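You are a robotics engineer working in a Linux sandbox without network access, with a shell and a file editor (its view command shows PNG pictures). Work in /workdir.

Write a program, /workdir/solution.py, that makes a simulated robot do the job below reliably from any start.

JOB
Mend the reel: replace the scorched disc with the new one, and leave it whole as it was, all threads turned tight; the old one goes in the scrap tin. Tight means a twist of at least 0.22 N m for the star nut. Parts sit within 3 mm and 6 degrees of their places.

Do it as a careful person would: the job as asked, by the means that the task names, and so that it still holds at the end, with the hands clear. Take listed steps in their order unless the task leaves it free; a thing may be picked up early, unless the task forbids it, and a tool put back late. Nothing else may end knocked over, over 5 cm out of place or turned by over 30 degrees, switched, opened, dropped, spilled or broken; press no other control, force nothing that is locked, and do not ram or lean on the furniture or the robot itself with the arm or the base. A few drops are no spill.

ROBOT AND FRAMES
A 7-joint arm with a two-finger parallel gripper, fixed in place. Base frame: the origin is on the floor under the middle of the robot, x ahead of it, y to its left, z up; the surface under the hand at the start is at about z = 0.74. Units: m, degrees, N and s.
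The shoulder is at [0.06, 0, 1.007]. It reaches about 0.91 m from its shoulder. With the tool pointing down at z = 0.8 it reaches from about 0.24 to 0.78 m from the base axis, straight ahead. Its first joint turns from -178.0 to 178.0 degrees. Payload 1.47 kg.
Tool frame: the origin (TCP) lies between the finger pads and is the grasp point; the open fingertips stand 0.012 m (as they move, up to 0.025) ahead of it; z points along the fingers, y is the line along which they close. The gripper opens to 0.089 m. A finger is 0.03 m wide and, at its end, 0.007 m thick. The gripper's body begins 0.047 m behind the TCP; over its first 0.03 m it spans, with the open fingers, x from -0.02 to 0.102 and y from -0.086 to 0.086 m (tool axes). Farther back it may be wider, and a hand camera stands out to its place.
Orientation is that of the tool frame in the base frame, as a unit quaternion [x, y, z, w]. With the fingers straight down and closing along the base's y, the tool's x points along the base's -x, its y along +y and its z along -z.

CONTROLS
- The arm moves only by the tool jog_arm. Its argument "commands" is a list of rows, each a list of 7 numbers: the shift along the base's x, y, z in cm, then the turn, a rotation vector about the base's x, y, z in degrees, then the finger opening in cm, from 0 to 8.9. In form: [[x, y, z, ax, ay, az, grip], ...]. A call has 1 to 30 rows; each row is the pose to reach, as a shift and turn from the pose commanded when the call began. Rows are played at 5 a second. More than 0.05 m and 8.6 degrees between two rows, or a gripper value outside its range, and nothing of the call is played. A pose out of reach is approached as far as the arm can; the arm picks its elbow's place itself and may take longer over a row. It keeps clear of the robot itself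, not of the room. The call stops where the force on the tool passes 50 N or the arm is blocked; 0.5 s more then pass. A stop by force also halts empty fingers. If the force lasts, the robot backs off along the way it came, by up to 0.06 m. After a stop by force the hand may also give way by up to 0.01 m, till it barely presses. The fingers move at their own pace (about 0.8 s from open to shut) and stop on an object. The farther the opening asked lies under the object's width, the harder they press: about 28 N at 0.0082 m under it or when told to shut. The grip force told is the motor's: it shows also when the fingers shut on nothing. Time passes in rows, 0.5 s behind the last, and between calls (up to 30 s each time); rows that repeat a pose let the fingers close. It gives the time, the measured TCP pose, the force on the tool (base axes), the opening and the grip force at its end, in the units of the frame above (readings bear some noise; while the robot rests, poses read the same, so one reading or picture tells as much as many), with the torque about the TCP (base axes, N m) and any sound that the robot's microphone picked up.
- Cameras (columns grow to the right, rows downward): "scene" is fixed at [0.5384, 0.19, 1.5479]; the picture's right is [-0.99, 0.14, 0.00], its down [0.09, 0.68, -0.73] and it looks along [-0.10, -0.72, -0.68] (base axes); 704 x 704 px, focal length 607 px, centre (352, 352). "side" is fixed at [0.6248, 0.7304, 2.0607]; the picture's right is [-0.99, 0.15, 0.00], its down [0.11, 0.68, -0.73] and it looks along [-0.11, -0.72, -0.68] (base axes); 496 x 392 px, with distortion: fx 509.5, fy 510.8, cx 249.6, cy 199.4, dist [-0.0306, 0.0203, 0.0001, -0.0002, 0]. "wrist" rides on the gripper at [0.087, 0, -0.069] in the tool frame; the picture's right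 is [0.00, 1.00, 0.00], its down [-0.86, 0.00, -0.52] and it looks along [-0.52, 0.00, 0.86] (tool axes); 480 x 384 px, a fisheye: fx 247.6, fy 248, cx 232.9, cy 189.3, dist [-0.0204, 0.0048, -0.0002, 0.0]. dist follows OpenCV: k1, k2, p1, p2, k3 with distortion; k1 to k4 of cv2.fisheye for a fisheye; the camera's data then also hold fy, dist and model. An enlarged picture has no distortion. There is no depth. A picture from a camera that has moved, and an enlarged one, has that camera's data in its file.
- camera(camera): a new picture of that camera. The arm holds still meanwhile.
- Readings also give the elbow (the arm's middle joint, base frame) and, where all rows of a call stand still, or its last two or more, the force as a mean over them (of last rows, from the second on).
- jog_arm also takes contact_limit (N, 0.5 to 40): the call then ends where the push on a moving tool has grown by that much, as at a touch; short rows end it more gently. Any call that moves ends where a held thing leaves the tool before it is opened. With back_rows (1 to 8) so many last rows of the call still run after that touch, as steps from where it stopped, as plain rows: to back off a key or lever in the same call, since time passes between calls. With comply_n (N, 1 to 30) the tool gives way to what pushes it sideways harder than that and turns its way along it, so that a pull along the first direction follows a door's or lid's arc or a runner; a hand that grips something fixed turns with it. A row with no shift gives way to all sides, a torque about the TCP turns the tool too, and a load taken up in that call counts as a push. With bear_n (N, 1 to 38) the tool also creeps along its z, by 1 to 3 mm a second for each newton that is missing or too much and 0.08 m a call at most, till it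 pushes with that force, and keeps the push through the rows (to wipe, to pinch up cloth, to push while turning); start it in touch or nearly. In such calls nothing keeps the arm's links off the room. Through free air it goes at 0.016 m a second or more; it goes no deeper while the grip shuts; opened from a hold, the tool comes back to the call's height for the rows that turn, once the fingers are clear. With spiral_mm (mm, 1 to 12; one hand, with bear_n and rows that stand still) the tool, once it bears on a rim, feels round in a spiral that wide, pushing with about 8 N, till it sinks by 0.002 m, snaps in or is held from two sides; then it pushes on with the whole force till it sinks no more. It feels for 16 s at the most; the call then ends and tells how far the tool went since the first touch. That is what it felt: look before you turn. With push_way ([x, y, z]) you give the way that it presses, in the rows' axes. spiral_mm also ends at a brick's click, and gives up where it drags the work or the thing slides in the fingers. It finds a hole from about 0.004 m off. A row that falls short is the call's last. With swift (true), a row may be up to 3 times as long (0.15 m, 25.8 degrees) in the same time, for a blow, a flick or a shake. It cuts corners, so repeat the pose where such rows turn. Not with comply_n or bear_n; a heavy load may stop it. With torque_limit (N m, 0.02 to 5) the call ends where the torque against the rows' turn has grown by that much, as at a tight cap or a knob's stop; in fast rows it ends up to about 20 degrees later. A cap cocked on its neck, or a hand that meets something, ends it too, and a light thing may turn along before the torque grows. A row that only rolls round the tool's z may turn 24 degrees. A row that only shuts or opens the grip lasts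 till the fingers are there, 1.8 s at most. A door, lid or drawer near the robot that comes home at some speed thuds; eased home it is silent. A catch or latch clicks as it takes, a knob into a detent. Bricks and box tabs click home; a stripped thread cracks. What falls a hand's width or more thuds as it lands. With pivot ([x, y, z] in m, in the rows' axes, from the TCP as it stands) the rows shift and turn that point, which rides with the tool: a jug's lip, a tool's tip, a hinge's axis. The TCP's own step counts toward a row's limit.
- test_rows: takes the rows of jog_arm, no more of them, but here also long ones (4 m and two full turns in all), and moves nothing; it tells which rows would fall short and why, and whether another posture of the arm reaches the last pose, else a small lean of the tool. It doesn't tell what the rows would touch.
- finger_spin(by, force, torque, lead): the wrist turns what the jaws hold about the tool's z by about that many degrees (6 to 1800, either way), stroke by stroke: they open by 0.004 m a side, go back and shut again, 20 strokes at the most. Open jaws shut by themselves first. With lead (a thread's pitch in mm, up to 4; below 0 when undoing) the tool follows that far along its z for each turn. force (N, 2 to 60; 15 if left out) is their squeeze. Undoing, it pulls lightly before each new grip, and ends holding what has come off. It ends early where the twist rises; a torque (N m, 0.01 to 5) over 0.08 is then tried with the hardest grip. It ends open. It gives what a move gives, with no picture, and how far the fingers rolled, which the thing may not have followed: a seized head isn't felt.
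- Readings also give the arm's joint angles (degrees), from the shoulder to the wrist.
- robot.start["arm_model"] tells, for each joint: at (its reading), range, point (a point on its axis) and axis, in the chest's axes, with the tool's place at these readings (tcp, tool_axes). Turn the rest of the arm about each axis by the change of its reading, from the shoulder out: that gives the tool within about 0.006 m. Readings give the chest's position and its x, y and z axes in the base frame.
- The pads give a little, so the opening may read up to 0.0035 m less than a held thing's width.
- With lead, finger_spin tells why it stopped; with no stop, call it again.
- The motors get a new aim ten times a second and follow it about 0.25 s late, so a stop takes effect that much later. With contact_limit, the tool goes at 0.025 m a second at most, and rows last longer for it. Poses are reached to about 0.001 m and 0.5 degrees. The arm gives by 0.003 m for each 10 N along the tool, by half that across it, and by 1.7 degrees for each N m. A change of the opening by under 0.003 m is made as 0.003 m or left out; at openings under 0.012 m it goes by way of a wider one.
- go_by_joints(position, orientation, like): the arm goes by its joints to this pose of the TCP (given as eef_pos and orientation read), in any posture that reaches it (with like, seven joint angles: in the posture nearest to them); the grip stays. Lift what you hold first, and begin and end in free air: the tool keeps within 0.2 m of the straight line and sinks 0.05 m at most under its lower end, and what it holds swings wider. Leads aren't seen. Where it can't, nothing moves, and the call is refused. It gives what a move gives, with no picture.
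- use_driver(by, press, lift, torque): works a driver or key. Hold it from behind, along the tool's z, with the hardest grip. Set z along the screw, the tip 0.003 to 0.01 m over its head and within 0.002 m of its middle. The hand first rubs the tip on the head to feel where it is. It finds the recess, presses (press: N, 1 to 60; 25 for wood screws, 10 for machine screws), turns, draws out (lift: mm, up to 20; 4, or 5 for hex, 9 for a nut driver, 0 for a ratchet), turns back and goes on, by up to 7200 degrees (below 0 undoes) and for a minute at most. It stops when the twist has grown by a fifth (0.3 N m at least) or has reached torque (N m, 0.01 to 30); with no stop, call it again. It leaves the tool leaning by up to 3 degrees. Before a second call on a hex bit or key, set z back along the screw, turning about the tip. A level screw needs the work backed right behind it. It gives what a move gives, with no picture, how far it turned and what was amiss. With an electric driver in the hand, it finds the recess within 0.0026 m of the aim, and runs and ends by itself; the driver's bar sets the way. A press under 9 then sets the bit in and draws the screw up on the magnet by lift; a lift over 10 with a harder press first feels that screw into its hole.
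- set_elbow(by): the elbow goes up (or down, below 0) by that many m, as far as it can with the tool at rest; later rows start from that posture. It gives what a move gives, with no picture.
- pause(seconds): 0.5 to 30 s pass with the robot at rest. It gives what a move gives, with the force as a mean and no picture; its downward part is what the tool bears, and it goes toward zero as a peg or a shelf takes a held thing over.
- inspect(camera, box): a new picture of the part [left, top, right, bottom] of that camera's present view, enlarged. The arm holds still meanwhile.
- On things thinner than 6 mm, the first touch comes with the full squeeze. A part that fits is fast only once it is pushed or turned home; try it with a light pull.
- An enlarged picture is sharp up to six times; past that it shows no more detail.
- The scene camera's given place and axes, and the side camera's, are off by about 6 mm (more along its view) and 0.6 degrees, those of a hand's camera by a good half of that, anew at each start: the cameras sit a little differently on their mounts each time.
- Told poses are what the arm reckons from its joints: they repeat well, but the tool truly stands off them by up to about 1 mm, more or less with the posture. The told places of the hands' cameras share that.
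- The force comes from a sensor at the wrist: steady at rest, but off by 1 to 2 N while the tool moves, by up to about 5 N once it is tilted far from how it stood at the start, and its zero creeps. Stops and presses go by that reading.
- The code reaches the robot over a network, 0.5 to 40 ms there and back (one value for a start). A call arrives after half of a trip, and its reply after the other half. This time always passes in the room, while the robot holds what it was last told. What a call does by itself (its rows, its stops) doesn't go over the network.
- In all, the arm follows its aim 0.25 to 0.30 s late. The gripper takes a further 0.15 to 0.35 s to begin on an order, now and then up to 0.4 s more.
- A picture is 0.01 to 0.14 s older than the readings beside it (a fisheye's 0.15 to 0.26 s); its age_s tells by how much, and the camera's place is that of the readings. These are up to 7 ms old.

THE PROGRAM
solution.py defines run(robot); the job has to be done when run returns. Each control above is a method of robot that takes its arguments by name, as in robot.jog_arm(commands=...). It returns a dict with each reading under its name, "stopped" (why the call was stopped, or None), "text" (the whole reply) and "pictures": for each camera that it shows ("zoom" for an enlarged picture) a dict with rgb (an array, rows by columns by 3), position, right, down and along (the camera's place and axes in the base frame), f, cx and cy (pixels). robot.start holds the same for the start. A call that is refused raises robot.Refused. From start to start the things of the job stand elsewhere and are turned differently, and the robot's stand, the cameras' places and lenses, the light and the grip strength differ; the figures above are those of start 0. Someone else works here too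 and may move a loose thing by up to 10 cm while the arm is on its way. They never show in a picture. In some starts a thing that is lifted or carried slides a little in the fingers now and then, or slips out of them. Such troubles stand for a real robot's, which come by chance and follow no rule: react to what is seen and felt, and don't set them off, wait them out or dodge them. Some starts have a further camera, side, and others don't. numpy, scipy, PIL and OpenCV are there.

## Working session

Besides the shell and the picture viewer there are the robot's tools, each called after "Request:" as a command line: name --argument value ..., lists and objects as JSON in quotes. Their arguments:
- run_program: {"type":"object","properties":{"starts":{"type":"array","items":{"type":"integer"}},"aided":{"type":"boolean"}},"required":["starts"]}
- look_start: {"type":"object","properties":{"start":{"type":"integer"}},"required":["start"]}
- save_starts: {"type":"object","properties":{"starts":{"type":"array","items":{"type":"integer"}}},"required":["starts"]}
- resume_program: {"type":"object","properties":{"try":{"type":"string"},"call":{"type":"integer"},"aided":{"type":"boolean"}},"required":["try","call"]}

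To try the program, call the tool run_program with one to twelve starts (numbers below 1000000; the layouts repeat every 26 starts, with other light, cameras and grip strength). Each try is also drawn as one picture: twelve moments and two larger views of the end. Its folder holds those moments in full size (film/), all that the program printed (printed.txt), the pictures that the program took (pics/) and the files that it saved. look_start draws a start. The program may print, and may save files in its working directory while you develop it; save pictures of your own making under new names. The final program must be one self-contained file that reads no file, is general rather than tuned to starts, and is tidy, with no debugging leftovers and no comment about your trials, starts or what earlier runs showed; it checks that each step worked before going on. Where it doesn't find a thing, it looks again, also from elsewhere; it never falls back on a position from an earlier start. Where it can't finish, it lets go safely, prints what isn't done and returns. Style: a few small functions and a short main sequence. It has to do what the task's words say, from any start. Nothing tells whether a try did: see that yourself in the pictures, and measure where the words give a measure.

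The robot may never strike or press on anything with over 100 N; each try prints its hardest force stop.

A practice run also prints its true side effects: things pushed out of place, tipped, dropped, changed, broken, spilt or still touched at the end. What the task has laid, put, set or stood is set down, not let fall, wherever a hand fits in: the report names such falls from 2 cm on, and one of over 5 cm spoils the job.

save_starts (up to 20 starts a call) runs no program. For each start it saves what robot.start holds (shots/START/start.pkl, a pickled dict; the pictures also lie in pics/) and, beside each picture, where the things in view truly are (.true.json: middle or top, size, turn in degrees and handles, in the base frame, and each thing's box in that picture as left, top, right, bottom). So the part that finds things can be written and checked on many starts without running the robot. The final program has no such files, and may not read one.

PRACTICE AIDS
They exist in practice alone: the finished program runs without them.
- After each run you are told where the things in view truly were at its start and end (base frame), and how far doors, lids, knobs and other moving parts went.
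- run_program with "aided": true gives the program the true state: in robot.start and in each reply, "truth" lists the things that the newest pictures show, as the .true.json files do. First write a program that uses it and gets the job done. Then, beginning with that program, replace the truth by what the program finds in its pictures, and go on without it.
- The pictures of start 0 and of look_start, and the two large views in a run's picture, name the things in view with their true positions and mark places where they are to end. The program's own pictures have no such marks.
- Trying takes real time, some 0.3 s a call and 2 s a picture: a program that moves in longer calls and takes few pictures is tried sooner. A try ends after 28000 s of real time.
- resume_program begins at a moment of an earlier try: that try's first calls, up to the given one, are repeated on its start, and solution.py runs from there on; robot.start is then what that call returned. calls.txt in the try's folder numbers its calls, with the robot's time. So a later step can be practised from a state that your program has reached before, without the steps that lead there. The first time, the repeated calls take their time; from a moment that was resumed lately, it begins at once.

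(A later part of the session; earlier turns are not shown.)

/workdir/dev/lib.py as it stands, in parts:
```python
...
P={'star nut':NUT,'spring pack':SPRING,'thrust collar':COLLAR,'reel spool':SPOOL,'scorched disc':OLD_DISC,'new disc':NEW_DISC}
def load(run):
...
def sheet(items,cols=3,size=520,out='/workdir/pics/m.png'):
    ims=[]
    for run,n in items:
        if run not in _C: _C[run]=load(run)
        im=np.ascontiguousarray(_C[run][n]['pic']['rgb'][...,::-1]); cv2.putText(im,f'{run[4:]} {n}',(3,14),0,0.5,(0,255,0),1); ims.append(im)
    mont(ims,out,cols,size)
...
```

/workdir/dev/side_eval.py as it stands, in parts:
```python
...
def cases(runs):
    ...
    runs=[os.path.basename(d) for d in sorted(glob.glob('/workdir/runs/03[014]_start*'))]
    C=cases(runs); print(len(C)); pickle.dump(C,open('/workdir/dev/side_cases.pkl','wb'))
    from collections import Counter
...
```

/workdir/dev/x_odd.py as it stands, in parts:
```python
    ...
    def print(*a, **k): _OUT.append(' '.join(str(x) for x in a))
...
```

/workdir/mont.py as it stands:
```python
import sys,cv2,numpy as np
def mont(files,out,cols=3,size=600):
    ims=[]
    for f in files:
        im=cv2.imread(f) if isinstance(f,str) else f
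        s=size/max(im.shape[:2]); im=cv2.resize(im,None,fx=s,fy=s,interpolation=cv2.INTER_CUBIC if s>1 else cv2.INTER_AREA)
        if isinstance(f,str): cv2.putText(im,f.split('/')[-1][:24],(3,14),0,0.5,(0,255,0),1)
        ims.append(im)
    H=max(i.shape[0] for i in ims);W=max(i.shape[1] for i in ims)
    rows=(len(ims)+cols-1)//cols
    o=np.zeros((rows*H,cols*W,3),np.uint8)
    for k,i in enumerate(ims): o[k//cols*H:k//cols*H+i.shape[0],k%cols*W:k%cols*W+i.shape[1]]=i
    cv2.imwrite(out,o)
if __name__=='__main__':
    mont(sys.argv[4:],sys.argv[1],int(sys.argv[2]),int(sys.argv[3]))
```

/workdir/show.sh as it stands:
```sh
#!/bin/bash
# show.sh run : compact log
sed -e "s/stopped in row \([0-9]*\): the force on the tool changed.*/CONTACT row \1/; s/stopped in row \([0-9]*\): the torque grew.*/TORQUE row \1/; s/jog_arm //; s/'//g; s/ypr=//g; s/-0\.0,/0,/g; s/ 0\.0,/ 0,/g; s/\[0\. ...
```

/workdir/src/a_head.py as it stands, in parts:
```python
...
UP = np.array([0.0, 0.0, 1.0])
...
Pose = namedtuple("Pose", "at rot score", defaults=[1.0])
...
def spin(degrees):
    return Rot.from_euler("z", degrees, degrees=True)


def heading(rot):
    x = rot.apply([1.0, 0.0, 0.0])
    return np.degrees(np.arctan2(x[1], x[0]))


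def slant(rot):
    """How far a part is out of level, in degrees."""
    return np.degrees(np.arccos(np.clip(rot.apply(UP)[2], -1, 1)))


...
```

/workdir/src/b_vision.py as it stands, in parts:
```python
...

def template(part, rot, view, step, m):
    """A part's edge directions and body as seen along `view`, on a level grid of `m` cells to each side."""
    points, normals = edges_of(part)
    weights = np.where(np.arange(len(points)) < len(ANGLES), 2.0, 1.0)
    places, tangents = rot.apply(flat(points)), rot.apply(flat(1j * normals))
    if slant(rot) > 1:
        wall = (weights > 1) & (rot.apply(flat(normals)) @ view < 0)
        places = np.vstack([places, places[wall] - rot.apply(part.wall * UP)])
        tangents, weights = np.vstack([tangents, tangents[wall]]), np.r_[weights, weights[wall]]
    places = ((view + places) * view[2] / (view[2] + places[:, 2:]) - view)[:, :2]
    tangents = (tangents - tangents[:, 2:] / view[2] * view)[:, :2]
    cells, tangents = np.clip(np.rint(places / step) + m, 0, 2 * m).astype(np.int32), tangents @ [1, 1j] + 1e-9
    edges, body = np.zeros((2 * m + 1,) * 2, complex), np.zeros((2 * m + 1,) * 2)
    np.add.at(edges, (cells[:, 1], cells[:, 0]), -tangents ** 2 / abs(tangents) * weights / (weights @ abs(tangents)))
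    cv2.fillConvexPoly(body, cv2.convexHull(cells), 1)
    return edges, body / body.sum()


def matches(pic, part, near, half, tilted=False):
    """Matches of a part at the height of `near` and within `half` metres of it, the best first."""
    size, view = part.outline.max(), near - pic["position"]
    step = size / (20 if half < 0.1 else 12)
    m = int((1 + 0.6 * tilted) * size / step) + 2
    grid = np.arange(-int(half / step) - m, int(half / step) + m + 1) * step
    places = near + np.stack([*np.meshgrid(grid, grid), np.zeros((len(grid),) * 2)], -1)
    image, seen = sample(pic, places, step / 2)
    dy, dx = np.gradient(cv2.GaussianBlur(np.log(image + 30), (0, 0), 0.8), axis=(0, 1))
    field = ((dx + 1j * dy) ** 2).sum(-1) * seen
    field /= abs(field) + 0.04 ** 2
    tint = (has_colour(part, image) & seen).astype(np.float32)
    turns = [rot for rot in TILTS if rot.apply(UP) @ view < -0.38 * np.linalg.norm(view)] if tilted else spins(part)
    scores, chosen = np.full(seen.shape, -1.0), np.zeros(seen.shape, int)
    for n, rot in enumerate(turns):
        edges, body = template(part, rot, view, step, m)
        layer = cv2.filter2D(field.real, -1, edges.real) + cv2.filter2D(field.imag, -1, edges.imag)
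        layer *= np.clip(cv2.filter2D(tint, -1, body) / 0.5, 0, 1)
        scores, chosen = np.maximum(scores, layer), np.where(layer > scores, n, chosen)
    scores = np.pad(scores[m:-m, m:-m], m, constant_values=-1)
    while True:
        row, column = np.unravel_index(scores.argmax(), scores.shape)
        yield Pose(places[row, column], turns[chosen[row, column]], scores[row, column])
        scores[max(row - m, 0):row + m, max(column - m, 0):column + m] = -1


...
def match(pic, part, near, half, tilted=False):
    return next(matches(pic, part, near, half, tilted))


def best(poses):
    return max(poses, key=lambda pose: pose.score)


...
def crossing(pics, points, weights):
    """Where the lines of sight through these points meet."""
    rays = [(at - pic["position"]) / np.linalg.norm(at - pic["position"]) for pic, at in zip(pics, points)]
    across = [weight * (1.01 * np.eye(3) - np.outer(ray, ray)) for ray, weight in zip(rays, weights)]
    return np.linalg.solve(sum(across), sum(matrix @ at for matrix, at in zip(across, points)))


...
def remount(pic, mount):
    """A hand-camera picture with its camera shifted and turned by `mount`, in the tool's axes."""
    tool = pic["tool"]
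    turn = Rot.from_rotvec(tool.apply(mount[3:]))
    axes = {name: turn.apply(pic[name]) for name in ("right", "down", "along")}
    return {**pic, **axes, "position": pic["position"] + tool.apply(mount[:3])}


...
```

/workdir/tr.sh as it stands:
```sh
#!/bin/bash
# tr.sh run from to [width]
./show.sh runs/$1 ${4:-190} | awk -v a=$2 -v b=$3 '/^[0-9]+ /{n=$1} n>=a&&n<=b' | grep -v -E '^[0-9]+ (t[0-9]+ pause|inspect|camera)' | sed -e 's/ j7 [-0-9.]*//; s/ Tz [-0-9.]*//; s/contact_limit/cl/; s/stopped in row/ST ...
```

```bash
cd /workdir && ./tr.sh 035_start46 1140 1260 200 | grep -E '####|side_looks|close_look|in_hand|lower|  T |trying|CONTACT' | cut -c1-170 | head -50; echo; ./tr.sh 035_start58 1108 1220 200 | grep -E '####|side_looks|close_look|in_hand|lower|  T |trying|CONTACT' | cut -c1-170 | head -30; grep -n 'force' runs/035_start58/trace.txt | grep -v 'force on the tool changed' | cut -c1-330 | head
```

```text
1140 t1895 {cl: 3, rows: 7, last: [0, 0, -3.0, 0, 0, 0, 2.2]} p [549.5 101.4 826.3] yaw 90.6 F [0.3, -0.3, -2.9] o 0.0319 CONTACT row 5
      T reel spool [0.55, 0.101, 0.796] yaw -89.0 tilt 0 [0.768, 0.824]
      T reel spool [0.551, 0.101, 0.79] yaw -89.0 tilt 7 [0.755, 0.826]
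#### recover spool lean [-108.    3.   50.] tilt 7
   > close_look (spool,Pose([542.4  96.6 784. ] [-30.4   0.    0. ] s=0.75)) -> Pose([565.   94.1 784. ] [-101.8   -0.     0. ] s=0.37)
   > side_looks (spool,Pose([542.4  96.6 784. ] [-30.4   0.    0. ] s=0.75)) -> Pose([546.1 103.6 807.7] [ 75.3  14.8 -43. ] s=0.79)
1174 t1950 {cl: 3, rows: 7, last: [1.84, -1.06, -2.12, 0, 0, 0, 4.8]} p [526.  115.6 829.3] yaw 75.1 F [-0.3, 0.1, -1.1] o 0.048 CONTACT row 5
      T reel spool [0.554, 0.101, 0.79] yaw -89.0 tilt 7 [0.754, 0.826]
      T reel spool [0.554, 0.101, 0.791] yaw -89.0 tilt 7 [0.755, 0.826]
1177 t1953 {cl: 3, rows: 7, last: [1.84, -1.06, -2.12, 0, 0, 0, 4.8]} p [528.6 105.2 829. ] yaw 75.1 F [0.1, 0, -0.1] o 0.048 CONTACT row 6
      T reel spool [0.56, 0.1, 0.791] yaw -88.0 tilt 8 [0.754, 0.827]
      T reel spool [0.56, 0.099, 0.791] yaw -88.0 tilt 8 [0.755, 0.826]
the fingers missed the spool; trying again
   > close_look (spool,Pose([555.7  87.7 784. ] [95.5  0.   0. ] s=0.75)) -> Pose([558.   81.5 784. ] [165.9  -0.   -0. ] s=0.51)
   > side_looks (spool,Pose([555.7  87.7 784. ] [95.5  0.   0. ] s=0.75)) -> Pose([554.7  96.6 808.8] [-68.5  21.7  40.4] s=0.77)
1211 t2006 {cl: 3, rows: 6, last: [1.5, 1.5, -2.12, 0, 0, 0, 4.8]} p [541.   82.8 829.5] yaw 111.3 F [0.3, -0.7, -0.4] o 0.0475 CONTACT row 5
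      T reel spool [0.569, 0.102, 0.792] yaw -91.0 tilt 8 [0.755, 0.828]
      T star nut [0.515, 0.1, 0.748] yaw -151.0 tilt 0 [0.74, 0.756]
      T reel spool [0.569, 0.103, 0.792] yaw -92.0 tilt 8 [0.756, 0.827]
1214 t2010 {cl: 3, rows: 6, last: [1.5, 1.5, -2.12, 0, 0, 0, 4.8]} p [539.4  93.2 829. ] yaw 111.3 F [-0.1, -0.1, -1.3] o 0.0475 CONTACT row 6
      T reel spool [0.575, 0.106, 0.792] yaw -94.0 tilt 9 [0.756, 0.828]
the fingers missed the spool; trying again
   > close_look (spool,Pose([577.   96.6 784. ] [81.9  0.   0. ] s=0.59)) -> Pose([562.7  75.4 784. ] [-143.    0.   -0.] s=0.42)
   > side_looks (spool,Pose([577.   96.6 784. ] [81.9  0.   0. ] s=0.59)) -> Pose([570.  103.3 809.9] [-75.6  27.   37.5] s=0.82)
1251 t2078 {cl: 3, rows: 6, last: [1.5, 1.5, -2.12, 0, 0, 0, 4.8]} p [556.8  90.  830.1] yaw 104.3 F [0.4, -0.7, -1.2] o 0.048 CONTACT row 6
      T brass ratchet [0.661, 0.1, 0.776] yaw -92.0 tilt 0 [0.772, 0.781]
      T reel spool [0.578, 0.115, 0.791] yaw -94.0 tilt 11 [0.752, 0.83]
      T star nut [0.516, 0.103, 0.75] yaw -150.0 tilt 16 [0.736, 0.765]
      T scorched disc [0.66, 0.1, 0.786] yaw -92.0 tilt 0 [0.781, 0.791]
1254 t2082 {cl: 3, rows: 6, last: [1.5, 1.5, -2.12, 0, 0, 0, 4.8]} p [558.7 102.6 827. ] yaw 104.3 F [0.2, -0.6, -1.4] o 0.048 CONTACT row 6
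      T brass ratchet [0.66, 0.1, 0.776] yaw -93.0 tilt 0 [0.772, 0.781]
      T reel spool [0.58, 0.119, 0.791] yaw -94.0 tilt 14 [0.75, 0.832]
      T star nut [0.517, 0.103, 0.751] yaw -149.0 tilt 23 [0.734, 0.768]
      T scorched disc [0.66, 0.1, 0.786] yaw -93.0 tilt 0 [0.781, 0.791]
the fingers missed the spool; trying again

#### recover spool lean unseen
   > close_look (spool,Pose([ 631.2 -151.6  784. ] [-135.8    0.     0. ] s=0.67)) -> Pose([ 610.2 -166.5  784. ] [52.1 -0.  -0. ] s=0.64)
   > side_looks (spool,Pose([ 631.2 -151.6  784. ] [-135.8    0.     0. ] s=0.67)) -> Pose([ 623.1 -154.1  805.2] [-115.8   23.5   39.6] s=0.86)
1143 t1885 {cl: 3, rows: 6, last: [2.12, 0, -2.12, 0, 0, 0, 4.8]} p [ 608.3 -158.8  826.9] yaw 63.6 F [0.1, -0.7, 0.9] o 0.0479 CONTACT row 5
1146 t1889 {cl: 3, rows: 6, last: [2.12, 0, -2.12, 0, 0, 0, 4.8]} p [ 614.  -151.8  826.9] yaw 64.0 F [-0.3, -0.1, 0.6] o 0.0479 CONTACT row 6
the fingers missed the spool; trying again
   > close_look (spool,Pose([ 634.3 -174.8  784. ] [44.3  0.   0. ] s=0.74)) -> Pose([ 649.9 -148.7  784. ] [-137.2    0.    -0. ] s=0.35)
   > side_looks (spool,Pose([ 634.3 -174.8  784. ] [44.3  0.   0. ] s=0.74)) -> Pose([ 635.4 -165.9  808. ] [-116.9   24.3   39.1] s=0.89)
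1185 t1964 {cl: 3, rows: 6, last: [2.12, 0, -2.12, 0, 0, 0, 4.8]} p [ 615.9 -166.3  827.7] yaw 63.1 F [-0.1, 0.1, 1.0] o 0.0475 CONTACT row 6
1188 t1967 {cl: 3, rows: 6, last: [2.12, 0, -2.12, 0, 0, 0, 4.8]} p [ 623.1 -158.6  827.7] yaw 62.9 F [-0.3, 0, 1.4] o 0.0475 CONTACT row 6
the fingers missed the spool; trying again
   > close_look (spool,Pose([ 641.  -177.8  784. ] [41.1  0.   0. ] s=0.76)) -> Pose([ 617.5 -182.8  784. ] [139.3   0.   -0. ] s=0.36)
1225:990 t1650 jog_arm {'rows': 2, 'last': [0.0, 0.0, 0.0, 0.0, 0.0, 0.0, 2.2]} p [ 723.3 -222.2  843.1] yaw 45.7 j7 -59.0 F [-40.6, 7.61, 8.18] Tz 0.0 o 0.0263 stopped in row 1: the force on the tool passed its limit at 58 N (the readings are from after the stop); the commanded pose is now the measured one stops so far: 1, the 
1315:1060 t1757 jog_arm {'rows': 2, 'last': [0.0, 0.0, 0.0, 0.0, 0.0, 0.0, 2.2]} p [ 720.3 -225.8  843.1] yaw 46.5 j7 -63.7 F [-26.84, 13.7, 6.51] Tz 0.13 o 0.0266 stopped in row 1: the force on the tool passed its limit at 56 N (the readings are from after the stop); the commanded pose is now the measured one stops so far: 2, t
```

```bash
cd /workdir && ./tr.sh 035_start58 165 300 200 | grep -E '####|side_looks|close_look|in_hand|lower|  T |trying|CONTACT' | cut -c1-150 | head -24; echo; ./tr.sh 035_start58 795 1000 200 | grep -E '####|side_looks|close_look|in_hand|lower|  T |trying|CONTACT' | cut -c1-150 | head -34; python3 - <<'E'
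exec(open('/workdir/dev/lib.py').read())
L=load('035_start58')
a=[n for n,e in L.items() if e['who']=='side_looks' and n>167][:8]+[n for n,e in L.items() if e['who'] in('side_looks','close_look') and n>797][:4]
a+=[n for n,e in L.items() if e['who'] in('close_look','sightings') and 960<n][:4]
sheet([('035_start58',n) for n in a],4,330)
E
```

```text
      T star nut [0.787, -0.13, 0.748] yaw 138.0 tilt 180 [0.74, 0.756]
#### recover star nut wedge [ -9. 115.   8.] tilt 180
   > close_look (star nut,Pose([ 787.1 -129.7  756. ] [15.  0.  0.] s=0.84)) -> Pose([ 786.1 -130.7  739.9] [ 47.5  -0.  180. ] s=0.76)
the fingers missed the star nut; trying again
   > close_look (star nut,Pose([ 787.2 -128.5  756. ] [15.  0.  0.] s=0.83)) -> Pose([ 784.9 -131.2  740. ] [ 44.3  -0.  180. ] s=0.75)
201 t345 {cl: 3, rows: 7, last: [0.44, -1.71, -2.43, 0, 0, 0, 5.79]} p [ 780.9 -112.8  770.9] yaw 103.9 F [1.0, 1.3, 0.2] o 0.0583 CONTACT row 7
204 t350 {cl: 3, rows: 7, last: [0.44, -1.71, -2.43, 0, 0, 0, 5.79]} p [ 777.8 -106.   766.2] yaw 104.1 F [-0.2, 0.2, 0.5] o 0.0587 CONTACT row 7
the fingers missed the star nut; trying again
   > close_look (star nut,Pose([ 787.1 -127.8  756. ] [20.  0.  0.] s=0.82)) -> Pose([ 784.5 -131.1  740. ] [ 44.2  -0.  180. ] s=0.73)
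   > side_looks (star nut,Pose([ 787.1 -127.8  756. ] [20.  0.  0.] s=0.82)) -> Pose([ 785.8 -130.3  755.2] [-45.    1.7   1. ] s=0.70)
238 t407 {cl: 3, rows: 7, last: [0.43, -1.71, -2.43, 0, 0, 0, 5.79]} p [ 780.2 -112.5  771.2] yaw 104.2 F [1.0, 1.1, 0.3] o 0.0576 CONTACT row 7
241 t410 {cl: 3, rows: 7, last: [0.43, -1.71, -2.43, 0, 0, 0, 5.79]} p [ 777.9 -106.   766. ] yaw 104.1 F [-0.2, 0.6, 0.3] o 0.0576 CONTACT row 7
the fingers missed the star nut; trying again
   > close_look (star nut,Pose([ 786.7 -130.   756. ] [20.  0.  0.] s=0.87)) -> Pose([ 786.  -130.9  739.9] [ 48.5  -0.  180. ] s=0.75)
the fingers missed the star nut; trying again
   > close_look (star nut,Pose([ 787.1 -129.8  756. ] [20.  0.  0.] s=0.88)) -> Pose([ 784.5 -131.3  740. ] [  44.8   -0.  -180. ] s=0.74)
   > side_looks (star nut,Pose([ 787.1 -129.8  756. ] [20.  0.  0.] s=0.88)) -> Pose([ 786.2 -130.6  754.7] [-45.    1.7   1. ] s=0.70)
295 t503 {cl: 3, rows: 7, last: [0.45, -1.7, -2.43, 0, 0, 0, 5.79]} p [ 779.2 -112.7  772.7] yaw 104.7 F [0.6, 1.3, 0.8] o 0.0576 CONTACT row 6
298 t506 {cl: 3, rows: 7, last: [0.45, -1.7, -2.43, 0, 0, 0, 5.79]} p [ 777.7 -106.3  766.2] yaw 104.8 F [-0.2, 0.4, 0.6] o 0.0576 CONTACT row 6

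#### recover thrust collar lean unseen
   > close_look (thrust collar,Pose([ 664.6 -149.3  750. ] [0. 0. 0.] s=0.64)) -> Pose([ 667.3 -152.   750. ] [-0. -0.  0.] s=0.62)
   > side_looks (thrust collar,Pose([ 664.6 -149.3  750. ] [0. 0. 0.] s=0.64)) -> Pose([ 660.8 -149.8  764.7] [-120.   45.    0.] s=0.70)
826 t1377 {cl: 10, rows: 3, last: [0, 0, -9.44, 0, 0, 0, 4.93]} p [ 664.1 -146.   818.6] yaw 59.7 F [-1.7, 2.0, 1.3] o 0.049 CONTACT row 3
the way was cut short (CONTACT row 3
   > close_look (thrust collar,Pose([ 664.1 -150.6  750. ] [0. 0. 0.] s=0.69)) -> Pose([ 666.4 -152.6  750.1] [ 0.  0. -0.] s=0.59)
   > side_looks (thrust collar,Pose([ 664.1 -150.6  750. ] [0. 0. 0.] s=0.69)) -> Pose([ 661.1 -149.8  764. ] [-120.   45.    0.] s=0.73)
853 t1425 {cl: 10, rows: 3, last: [0, 0, -9.5, 0, 0, 0, 4.93]} p [ 667.  -148.5  824.8] yaw 60.0 F [-0.5, 1.0, 1.5] o 0.05 CONTACT row 3
the way was cut short (CONTACT row 3
   > close_look (thrust collar,Pose([ 664.4 -150.6  750. ] [0. 0. 0.] s=0.65)) -> Pose([ 667.1 -151.6  750. ] [ 0. -0.  0.] s=0.64)
   > side_looks (thrust collar,Pose([ 664.4 -150.6  750. ] [0. 0. 0.] s=0.65)) -> Pose([ 662.2 -150.5  763.8] [-105.   45.    0.] s=0.70)
880 t1472 {cl: 10, rows: 3, last: [0, 0, -9.53, 0, 0, 0, 4.93]} p [ 671.2 -149.7  824.6] yaw 75.0 F [-0.8, 0.4, 1.8] o 0.0493 CONTACT row 3
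the way was cut short (CONTACT row 3
   > close_look (thrust collar,Pose([ 663.9 -150.5  750. ] [0. 0. 0.] s=0.63)) -> Pose([ 667.2 -152.   750. ] [0. 0. 0.] s=0.67)
   > side_looks (thrust collar,Pose([ 663.9 -150.5  750. ] [0. 0. 0.] s=0.63)) -> Pose([ 661.5 -150.1  763.9] [-105.   45.    0.] s=0.72)
907 t1518 {cl: 10, rows: 3, last: [0, 0, -9.52, 0, 0, 0, 4.93]} p [ 675.2 -149.5  824. ] yaw 75.4 F [-1.2, 0.5, 2.5] o 0.0493 CONTACT row 3
the way was cut short (CONTACT row 3
   > close_look (thrust collar,Pose([ 664.  -150.1  750. ] [0. 0. 0.] s=0.61)) -> Pose([ 666.8 -152.1  750. ] [0. 0. 0.] s=0.67)
   > side_looks (thrust collar,Pose([ 664.  -150.1  750. ] [0. 0. 0.] s=0.61)) -> Pose([ 662.1 -149.4  762.6] [-105.   45.    0.] s=0.73)
934 t1564 {cl: 10, rows: 3, last: [0, 0, -9.65, 0, 0, 0, 4.93]} p [ 679.5 -149.   824. ] yaw 75.4 F [-0.8, 0.9, 2.1] o 0.0493 CONTACT row 3
the way was cut short (CONTACT row 3
   > close_look (thrust collar,Pose([ 664.7 -149.4  750. ] [0. 0. 0.] s=0.56)) -> Pose([ 666.8 -151.9  750. ] [ 0. -0.  0.] s=0.71)
   > side_looks (thrust collar,Pose([ 664.7 -149.4  750. ] [0. 0. 0.] s=0.56)) -> Pose([ 661.8 -149.9  763.5] [-105.   45.    0.] s=0.72)
961 t1610 {cl: 10, rows: 3, last: [0, 0, -9.56, 0, 0, 0, 4.93]} p [ 682.7 -149.2  823.6] yaw 75.3 F [-0.9, 0.4, 2.3] o 0.0493 CONTACT row 3
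the way was cut short (CONTACT row 3
966 t1619 {cl: 10, rows: 3, last: [0.08, 0, -10.0, 0, 0, 0, 5.3]} p [ 682.7 -152.   828.3] yaw 136.4 F [-1.2, 0.8, 2.1] o 0.0533 CONTACT row 3
the way was cut short (CONTACT row 3
970 t1626 {cl: 10, rows: 3, last: [0.17, 0, -10.0, 0, 0, 0, 5.3]} p [ 683.5 -152.   828.5] yaw 136.3 F [-0.8, 0.4, 1.4] o 0.0533 CONTACT row 3
the way was cut short (CONTACT row 3
   > close_look (spool,Pose([ 714.9 -219.8  818. ] [43.  0.  0.] s=0.70)) -> Pose([ 714.4 -219.4  817.9] [44.2 -0.  -0. ] s=0.68)
983 t1640 {cl: 3, rows: 7, last: [0, 0, -3.0, 0, 0, 0, 4.8]} p [ 734.2 -223.   843. ] yaw 44.4 F [-0.3, 0.2, 0.8] o 0.0479 CONTACT row 7
988 t1648 {cl: 3, rows: 7, last: [0, 0, -3.0, 0, 0, 0, 4.8]} p [ 727.7 -229.1  843.3] yaw 44.6 F [-0.6, 0.2, 1.1] o 0.0482 CONTACT row 7
the fingers missed the spool; trying again
   > close_look (spool,Pose([ 714.9 -220.6  818. ] [44.6  0.   0. ] s=0.75)) -> Pose([ 714.7 -219.7  817.9] [44. -0. -0.] s=0.62)
```

View /workdir/pics/m.png

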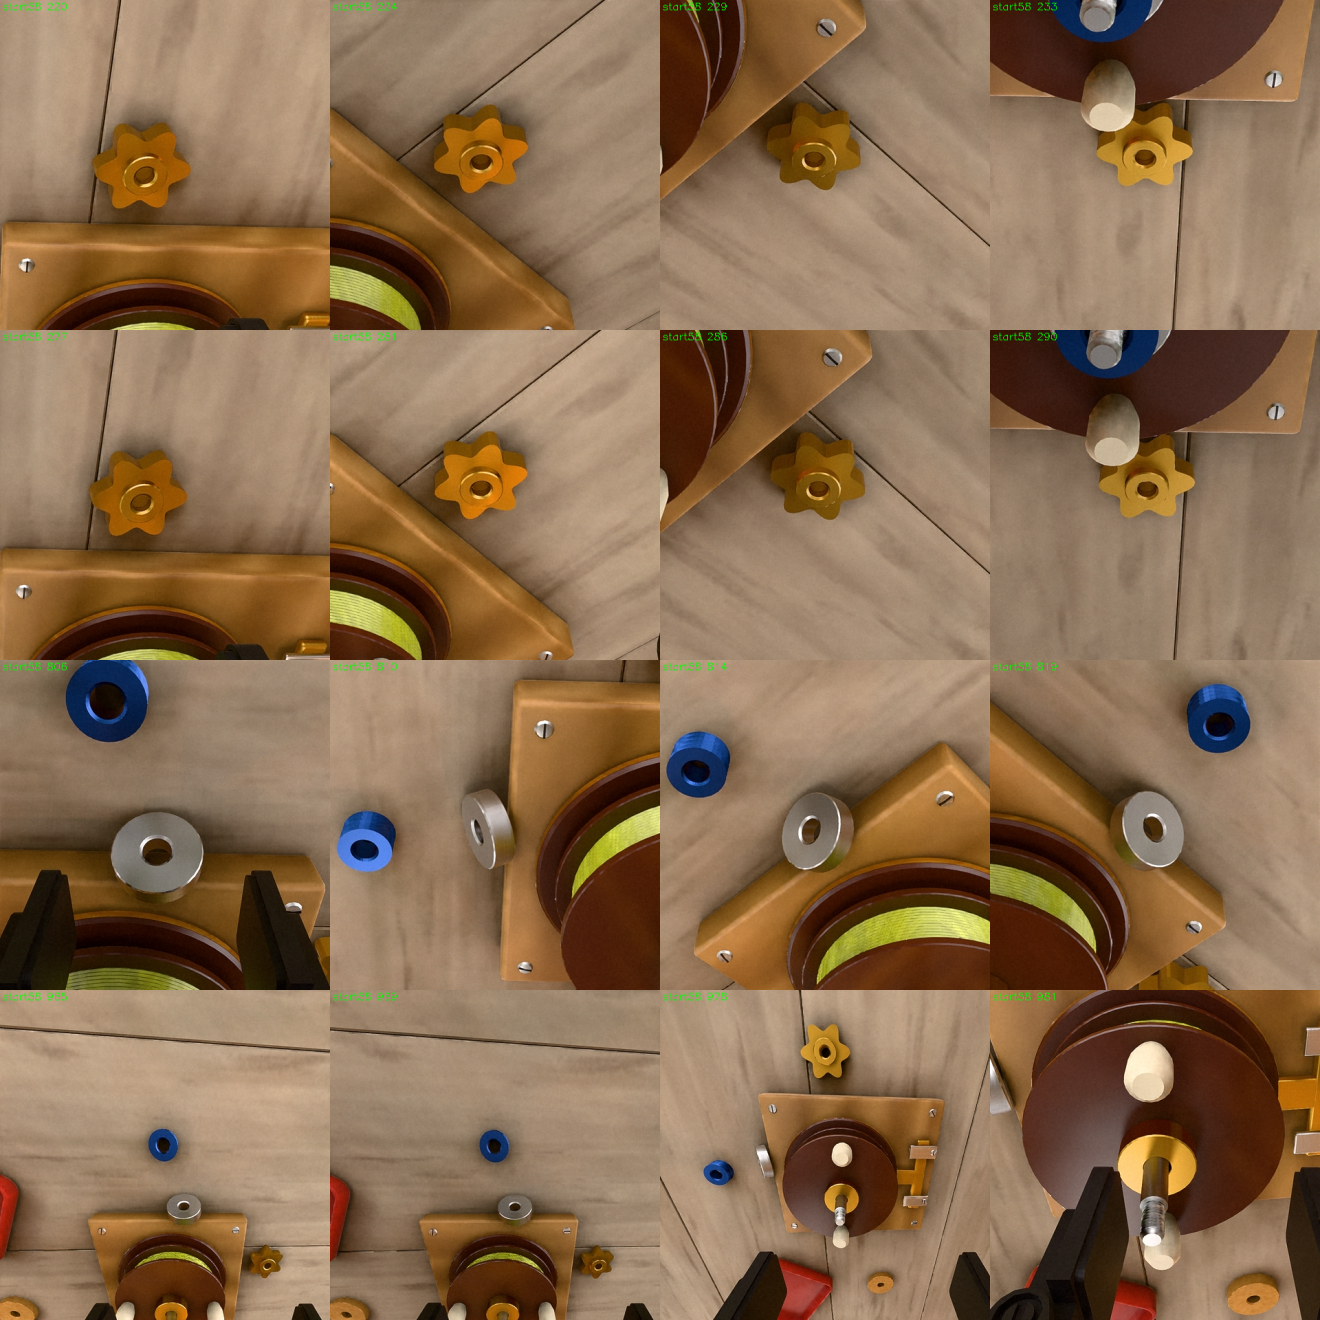

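```bash
cd /workdir && grep -E '^(82[0-9]|83[0-2]|85[0-5]) ' runs/035_start58/trace.txt | grep -v -E 'pause|inspect' | cut -c1-520; cat runs/035_start5[28]/trace.txt runs/033*/trace.txt | grep -o -E 'stopped in row.*' | sed -E 's/[0-9.]+/#/g' | sort | uniq -c | sort -rn | cut -c1-400 | head -20
```

```text
820 t1361 jog_arm {'rows': 1, 'last': [0.0, 0.0, 0.0, 0.0, 0.0, 0.0, 8.9]} p [ 575.2 -151.5  915.5] yaw -178.5 j7 155.4 F [-0.16, 0.52, -0.21] Tz -0.01 o 0.0889  
821 t1363 jog_arm {'rows': 6, 'last': [2.78, -6.3, 0.0, 0.0, 0.0, 45.0, 8.9]} p [ 603.2 -213.9  915.9] yaw -133.5 j7 105.2 F [0.2, 0.5, -0.6] Tz -0.01 o 0.0889  
824 t1367 jog_arm {'rows': 1, 'last': [0.0, 0.0, 0.0, 0.0, 0.0, 0.0, 4.93]} p [ 603.  -214.   915.7] yaw -133.6 j7 105.4 F [-0.05, 0.48, -0.42] Tz 0.0 o 0.049  
825 t1372 jog_arm {'rows': 25, 'last': [6.01, 6.77, -1.0, -0.0, -0.0, -166.32, 4.93]} p [ 662.9 -146.3  905.6] yaw 60.0 j7 -70.1 F [0.5, 0.3, -0.3] Tz 0.0 o 0.049  
826 t1377 jog_arm {'contact_limit': 10, 'rows': 3, 'last': [0.0, 0.0, -9.44, 0.0, 0.0, 0.0, 4.93]} p [ 664.1 -146.   818.6] yaw 59.7 j7 -69.0 F [-1.7, 2.0, 1.3] Tz 0.0 o 0.049 stopped in row 3: the force on the tool changed by as much as was asked; the commanded pose now lies on the row's line, as far along as the tool got 
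827 t1379 jog_arm {'rows': 3, 'last': [0.0, 0.0, 8.64, 0.0, 0.0, 0.0, 8.9]} p [ 662.7 -147.1  903.6] yaw 59.7 j7 -70.2 F [-0.2, 0.4, -0.2] Tz 0.0 o 0.0889  
828 t1382 jog_arm {'rows': 10, 'last': [-0.18, -0.31, 0.0, 0.0, 0.0, 76.32, 8.9]} p [ 660.6 -149.4  904.2] yaw 136.3 j7 -142.2 F [0.1, 0.6, 0.0] Tz -0.01 o 0.0889  
831 t1388 jog_arm {'contact_limit': 10, 'rows': 3, 'last': [0.34, -0.08, -10.0, 0.0, 0.0, -0.0, 5.3]} p [ 663.9 -150.3  804. ] yaw 136.3 j7 -140.3 F [-0.1, 0.2, 0.0] Tz 0.0 o 0.0529  
851 t1415 jog_arm {'rows': 1, 'last': [0.0, 0.0, 0.0, 0.0, 0.0, 0.0, 4.93]} p [ 602.7 -215.7  913.9] yaw -133.6 j7 105.7 F [-0.07, 0.35, 0.06] Tz -0.01 o 0.0497  
852 t1421 jog_arm {'rows': 25, 'last': [6.09, 6.9, -1.0, 0.0, -0.0, -166.32, 4.93]} p [ 663.6 -146.3  904.3] yaw 60.0 j7 -69.5 F [-0.1, 0.6, 0.0] Tz -0.01 o 0.0497  
853 t1425 jog_arm {'contact_limit': 10, 'rows': 3, 'last': [0.0, 0.0, -9.5, 0.0, 0.0, -0.0, 4.93]} p [ 667.  -148.5  824.8] yaw 60.0 j7 -67.4 F [-0.5, 1.0, 1.5] Tz -0.01 o 0.05 stopped in row 3: the force on the tool changed by as much as was asked; the commanded pose now lies on the row's line, as far along as the tool got 
854 t1426 jog_arm {'rows': 3, 'last': [0.0, 0.0, 8.02, 0.0, 0.0, 0.0, 8.9]} p [ 665.9 -149.   903.7] yaw 60.0 j7 -68.6 F [0.2, 0.7, -0.4] Tz -0.01 o 0.0889  
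855 t1429 jog_arm {'rows': 10, 'last': [-0.18, -0.31, 0.0, 0.0, 0.0, 76.32, 8.9]} p [ 664.9 -152.4  904.5] yaw 136.3 j7 -141.6 F [0.1, 0.8, 0.2] Tz -0.01 o 0.0889  
    371 stopped in row #: the force on the tool changed by as much as was asked; the commanded pose now lies on the row's line, as far along as the tool got 
     48 stopped in row #: the force on the tool changed by as much as was asked; the commanded pose now lies on the row's line, as far along as the tool got stops so far: #, the hardest at # N
     13 stopped in row #: the torque grew by the amount asked; the commanded pose is now the measured one 
     11 stopped in row #: the held thing left the tool; the commanded pose is now the measured one 
      9 stopped in row #: the force on the tool changed by as much as was asked; the commanded pose now lies on the row's line, as far along as the tool got); trying again
      5 stopped in row #: it sank and bears again, or is held from two sides; the commanded pose is now the measured one the tool went since the first touch: [-#, -#, -#]
      2 stopped in row #: the force on the tool passed its limit at # N (the readings are from after the stop); the commanded pose is now the measured one stops so far: #, the hardest at # N
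      2 stopped in row #: it sank and bears again, or is held from two sides; the commanded pose is now the measured one the tool went since the first touch: [-#, -#, #]
      1 stopped in row #: the held thing left the tool; the commanded pose is now the measured one heard: thud
      1 stopped in row #: the force on the tool changed by as much as was asked; the commanded pose now lies on the row's line, as far along as the tool got out of reach, approached as far as the arm can: row # (row #: the arm is stretched; short by # m and # degrees)
      1 stopped in row #: it sank and bears again, or is held from two sides; the commanded pose is now the measured one the tool went since the first touch: [-#, #, -#]
      1 stopped in row #: it sank and bears again, or is held from two sides; the commanded pose is now the measured one the tool went since the first touch: [-#, #, #]
```

```bash
cd /workdir && python3 - <<'E'
exec(open('/workdir/dev/side_eval.py').read().split("if __name__")[0])
from collections import Counter
runs=[os.path.basename(d) for d in sorted(glob.glob('/workdir/runs/03[0145]_start*'))]
C=cases(runs)
extra=[c for c in C if c['run']=='035_start58' and c['name'] in('reel spool','thrust collar')]
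cls=lambda t:0 if min(t,180-t)<5 else 90 if 75<t<105 else 60 if 50<t<130 else 30
keep=[];K=Counter()
for c in C[::-1]:
    if c['t'] is None: continue
    k=(c['name'],cls(c['t']['tilt'])); K[k]+=1
    if K[k]<=(30 if c['name']=='reel spool' or k==('star nut',90) else 4 if k[1]==0 else 8): keep.append(c)
print(len(keep),len(extra),Counter((c['name'][-6:],cls(c['t']['tilt'])) for c in keep))
pickle.dump(keep+extra,open('/workdir/dev/side_cases.pkl','wb'))
E
cat > dev/side_test2.py <<'E'
import sys
exec(open('/workdir/dev/lib.py').read())
C=pickle.load(open('/workdir/dev/side_cases.pkl','rb'))
variant=sys.argv[1]
TILTS=[Rot.from_euler("ZYZ",[a,t,30],degrees=True) for t in (2,16,30,45,60,89) for a in range(0,360,5 if t>60 else 15)]
if 'p' not in variant:
    s=open('/workdir/dev/src_v5/b_vision.py').read(); exec(s[s.index('def template'):s.index('def matches')])
R=[]
for c in C:
    part=P[c['name']]; near=c['at']+.008*UP; pics=[remount(p,c['mount']) for p in c['pics']]; out=[]
    for half in (.025,.01):
        poses=[match(pic,part,near,half,tilted=True) for pic in pics]
        mid=crossing(pics,[p.at-p.rot.apply(part.wall/2*UP) for p in poses],[p.score**8+1e-9 for p in poses])
        out.append((mid,[(p.at,p.rot.as_quat(),p.score) for p in poses])); near=mid+best(poses).rot.apply(part.wall/2*UP)
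    R.append(out)
pickle.dump(R,open(f'/workdir/dev/side_{variant}.pkl','wb'))
E
time (OMP_NUM_THREADS=1 timeout 560 python3 dev/side_test2.py f &  OMP_NUM_THREADS=1 timeout 560 python3 dev/side_test2.py fp; wait) 2>&1 | tail -3
```

```text
136 4 Counter({('ar nut', 90): 30, (' spool', 30): 20, ('w disc', 30): 8, ('w disc', 90): 8, ('d disc', 30): 8, ('collar', 60): 8, ('ar nut', 30): 8, ('collar', 90): 8, ('g pack', 90): 8, ('d disc', 90): 6, (' spool', 0): 5, ('ar nut', 0): 4, ('g pack', 0): 4, ('collar', 0): 4, ('ar nut', 60): 3, ('d disc', 60): 2, ('w disc', 60): 1, ('collar', 30): 1})
real	8m15.719s
user	16m13.250s
sys	0m3.704s
```

```bash
cd /workdir && cat > dev/side_cmp.py <<'E'
exec(open('/workdir/dev/lib.py').read())
from collections import defaultdict
C=pickle.load(open('/workdir/dev/side_cases.pkl','rb'))
cls=lambda t:0 if min(t,180-t)<5 else 90 if 75<t<105 else 60 if 50<t<130 else 30
V={v:pickle.load(open(f'/workdir/dev/side_{v}.pkl','rb')) for v in('f','fp')}
def pick(ps,vote):
    ps=[Pose(a,Rot.from_quat(q),s) for a,q,s in ps]
    if not vote: return best(ps)
    ax=np.array([p.rot.apply(UP) for p in ps]); s=np.array([p.score for p in ps])
    return ps[((abs(ax@ax.T)>.93)@s**vote+.01*s).argmax()]
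G=defaultdict(list)
for i,c in enumerate(C):
    if c['t']: G[(c['name'][-6:],cls(c['t']['tilt']))].append(i)
opts=[(v,k,vote) for v in V for k in(0,1) for vote in (0,2)]
print(' '*16,'   '.join(f'{v:2} p{k} v{vote}    ' for v,k,vote in opts))
for g in sorted(G):
    line=f'{g[0]:7}{g[1]:3} n={len(G[g]):2} '
    for v,k,vote in opts:
        ps=[pick(V[v][i][k][1],vote) for i in G[g]]; tt=[min(C[i]['t']['tilt'],180-C[i]['t']['tilt']) for i in G[g]]
        bad=sum(abs(slant(p.rot)-t)>14 for p,t in zip(ps,tt)); e=[np.linalg.norm((V[v][i][k][0]-C[i]['t']['centre'])[:2])*1000 for i in G[g]]
        line+=f'|{bad:2} {min(p.score for p in ps):.2f} {np.median(e):3.1f}/{max(e):2.0f}'
    print(line)
for i,c in enumerate(C):
    if not c['t'] or (c['name']=='star nut' and cls(c['t']['tilt'])==90 and pick(V['fp'][i][1][1],2).score<.52):
        for v in V:
            for k in (0,1): print(c['run'][:3],c['n'],c['name'][-6:],v,k,' '.join(f'{heading(Rot.from_quat(q)*spin(-30)):.0f}/{slant(Rot.from_quat(q)):.0f}:{s:.2f}' for a,q,s in V[v][i][k][1]))
E
python3 dev/side_cmp.py
```

```text
                 f  p0 v0       f  p0 v2       f  p1 v0       f  p1 v2       fp p0 v0       fp p0 v2       fp p1 v0       fp p1 v2    
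 spool   0 n= 5 | 0 0.90 0.8/ 2| 0 0.90 0.8/ 2| 0 0.89 1.0/ 2| 0 0.89 1.0/ 2| 0 0.77 1.1/ 2| 0 0.77 1.1/ 2| 0 0.91 1.0/ 2| 0 0.91 1.0/ 2
 spool  30 n=20 | 9 0.85 2.3/ 6| 0 0.85 2.3/ 6| 0 0.84 2.3/ 5| 0 0.84 2.3/ 5|14 0.77 2.1/ 5| 2 0.74 2.1/ 5| 0 0.86 2.9/ 6| 0 0.86 2.9/ 6
ar nut   0 n= 4 | 0 0.60 1.6/ 2| 0 0.60 1.6/ 2| 0 0.63 1.5/ 2| 0 0.63 1.5/ 2| 0 0.62 1.4/ 2| 0 0.62 1.4/ 2| 0 0.64 1.5/ 2| 0 0.64 1.5/ 2
ar nut  30 n= 8 | 2 0.72 2.7/ 3| 2 0.32 2.7/ 3| 1 0.72 2.7/ 4| 1 0.72 2.7/ 4| 0 0.74 2.9/ 3| 0 0.74 2.9/ 3| 1 0.75 2.6/ 3| 1 0.73 2.6/ 3
ar nut  60 n= 3 | 3 0.75 8.4/ 9| 3 0.75 8.4/ 9| 3 0.72 10.4/11| 3 0.72 10.4/11| 3 0.78 6.9/ 7| 3 0.78 6.9/ 7| 3 0.72 8.9/11| 3 0.72 8.9/11
ar nut  90 n=30 | 0 0.44 3.2/16| 1 0.34 3.2/16| 0 0.45 3.0/12| 0 0.40 3.0/12| 0 0.43 2.7/10| 1 0.35 2.7/10| 0 0.47 3.1/12| 0 0.47 3.1/12
collar   0 n= 4 | 0 0.91 0.5/ 1| 0 0.91 0.5/ 1| 0 0.90 1.0/ 2| 0 0.90 1.0/ 2| 0 0.89 0.9/ 1| 0 0.89 0.9/ 1| 0 0.86 0.8/ 1| 0 0.86 0.8/ 1
collar  30 n= 1 | 0 0.89 1.2/ 1| 0 0.89 1.2/ 1| 0 0.88 1.0/ 1| 0 0.88 1.0/ 1| 0 0.90 0.8/ 1| 0 0.90 0.8/ 1| 0 0.90 0.9/ 1| 0 0.90 0.9/ 1
collar  60 n= 8 | 2 0.80 1.5/ 4| 2 0.80 1.5/ 4| 2 0.80 1.4/ 4| 2 0.80 1.4/ 4| 4 0.81 1.9/ 3| 4 0.81 1.9/ 3| 1 0.83 1.6/ 3| 1 0.83 1.6/ 3
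collar  90 n= 8 | 0 0.55 1.6/ 5| 0 0.55 1.6/ 5| 0 0.55 1.5/ 3| 0 0.55 1.5/ 3| 0 0.56 1.6/ 7| 0 0.56 1.6/ 7| 0 0.55 1.4/ 4| 1 0.44 1.4/ 4
d disc  30 n= 8 | 2 0.82 1.0/ 2| 0 0.82 1.0/ 2| 1 0.81 1.1/ 1| 1 0.81 1.1/ 1| 0 0.83 1.2/ 2| 0 0.75 1.2/ 2| 0 0.83 1.3/ 2| 0 0.83 1.3/ 2
d disc  60 n= 2 | 0 0.86 3.2/ 3| 0 0.76 3.2/ 3| 0 0.85 2.5/ 3| 1 0.47 2.5/ 3| 2 0.87 2.4/ 3| 2 0.48 2.4/ 3| 1 0.86 2.9/ 3| 1 0.48 2.9/ 3
d disc  90 n= 6 | 0 0.76 1.3/ 2| 0 0.76 1.3/ 2| 0 0.82 1.5/ 2| 0 0.82 1.5/ 2| 0 0.81 1.1/ 2| 0 0.81 1.1/ 2| 0 0.82 1.8/ 3| 0 0.82 1.8/ 3
g pack   0 n= 4 | 2 0.79 1.0/ 2| 2 0.79 1.0/ 2| 0 0.87 0.9/ 2| 0 0.87 0.9/ 2| 0 0.84 0.9/ 1| 0 0.84 0.9/ 1| 0 0.88 1.0/ 1| 0 0.88 1.0/ 1
g pack  90 n= 8 | 0 0.65 1.3/ 2| 0 0.65 1.3/ 2| 0 0.65 1.6/ 2| 0 0.65 1.6/ 2| 0 0.65 1.4/ 2| 0 0.65 1.4/ 2| 0 0.65 1.6/ 2| 1 0.63 1.6/ 2
w disc  30 n= 8 | 2 0.85 1.7/ 4| 1 0.83 1.7/ 4| 3 0.82 1.5/ 2| 3 0.43 1.5/ 2| 0 0.88 1.3/ 4| 0 0.88 1.3/ 4| 1 0.86 1.2/ 3| 1 0.44 1.2/ 3
w disc  60 n= 1 | 0 0.93 4.2/ 4| 0 0.93 4.2/ 4| 0 0.92 3.2/ 3| 0 0.92 3.2/ 3| 0 0.95 3.0/ 3| 0 0.95 3.0/ 3| 1 0.95 2.6/ 3| 1 0.95 2.6/ 3
w disc  90 n= 8 | 0 0.73 1.4/ 2| 0 0.73 1.4/ 2| 0 0.72 1.3/ 2| 0 0.72 1.3/ 2| 0 0.71 1.3/ 2| 0 0.71 1.3/ 2| 0 0.69 1.4/ 2| 0 0.69 1.4/ 2
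035 215 ar nut f 0 155/89:0.30 75/60:0.33 -160/89:0.48 -35/89:0.32
035 215 ar nut f 1 -135/16:0.28 45/45:0.30 -160/89:0.49 -35/89:0.31
035 215 ar nut fp 0 -75/16:0.30 75/60:0.36 -160/89:0.50 -35/89:0.32
035 215 ar nut fp 1 -135/16:0.27 45/45:0.32 -160/89:0.49 -35/89:0.33
035 577 ar nut f 0 150/16:0.34 90/16:0.34 -140/89:0.46 0/60:0.36
035 577 ar nut f 1 40/89:0.31 -120/16:0.31 -140/89:0.45 0/60:0.37
035 577 ar nut fp 0 150/16:0.33 90/16:0.35 -140/89:0.43 0/60:0.37
035 577 ar nut fp 1 140/89:0.30 90/16:0.33 -145/89:0.47 0/60:0.38
034 194 ar nut f 0 85/89:0.47 -175/89:0.45 -95/89:0.44 -100/89:0.41
034 194 ar nut f 1 85/89:0.45 -165/89:0.36 -175/89:0.41 -135/30:0.34
034 194 ar nut fp 0 85/89:0.51 85/89:0.47 -170/89:0.43 -95/89:0.40
034 194 ar nut fp 1 80/89:0.49 85/89:0.46 175/89:0.40 -135/30:0.34
035 823 collar f 0 135/60:0.61 135/60:0.78 135/60:0.86 135/60:0.61
035 823 collar f 1 135/60:0.62 135/60:0.75 135/60:0.83 150/60:0.50
035 823 collar fp 0 135/60:0.60 135/60:0.75 135/60:0.85 135/60:0.63
035 823 collar fp 1 135/60:0.59 135/60:0.76 135/60:0.86 150/60:0.50
035 850 collar f 0 135/60:0.61 135/60:0.73 135/60:0.86 135/60:0.62
035 850 collar f 1 135/60:0.61 135/60:0.73 135/60:0.83 150/60:0.50
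035 850 collar fp 0 135/60:0.59 135/60:0.73 135/60:0.86 135/60:0.63
035 850 collar fp 1 135/60:0.58 135/60:0.77 135/60:0.83 150/60:0.52
035 1138  spool f 0 120/2:0.86 120/16:0.84 165/16:0.87 -165/16:0.89
035 1138  spool f 1 150/16:0.76 150/16:0.83 165/16:0.84 150/16:0.87
035 1138  spool fp 0 120/16:0.81 120/16:0.76 180/45:0.86 165/16:0.81
035 1138  spool fp 1 150/16:0.83 105/2:0.83 150/16:0.88 150/16:0.87
035 1180  spool f 0 105/16:0.88 105/16:0.84 180/45:0.87 165/16:0.85
035 1180  spool f 1 150/16:0.84 135/16:0.82 135/16:0.84 135/16:0.84
035 1180  spool fp 0 120/16:0.79 105/45:0.80 180/45:0.89 165/16:0.77
035 1180  spool fp 1 150/16:0.87 135/16:0.85 165/16:0.89 135/16:0.88
```

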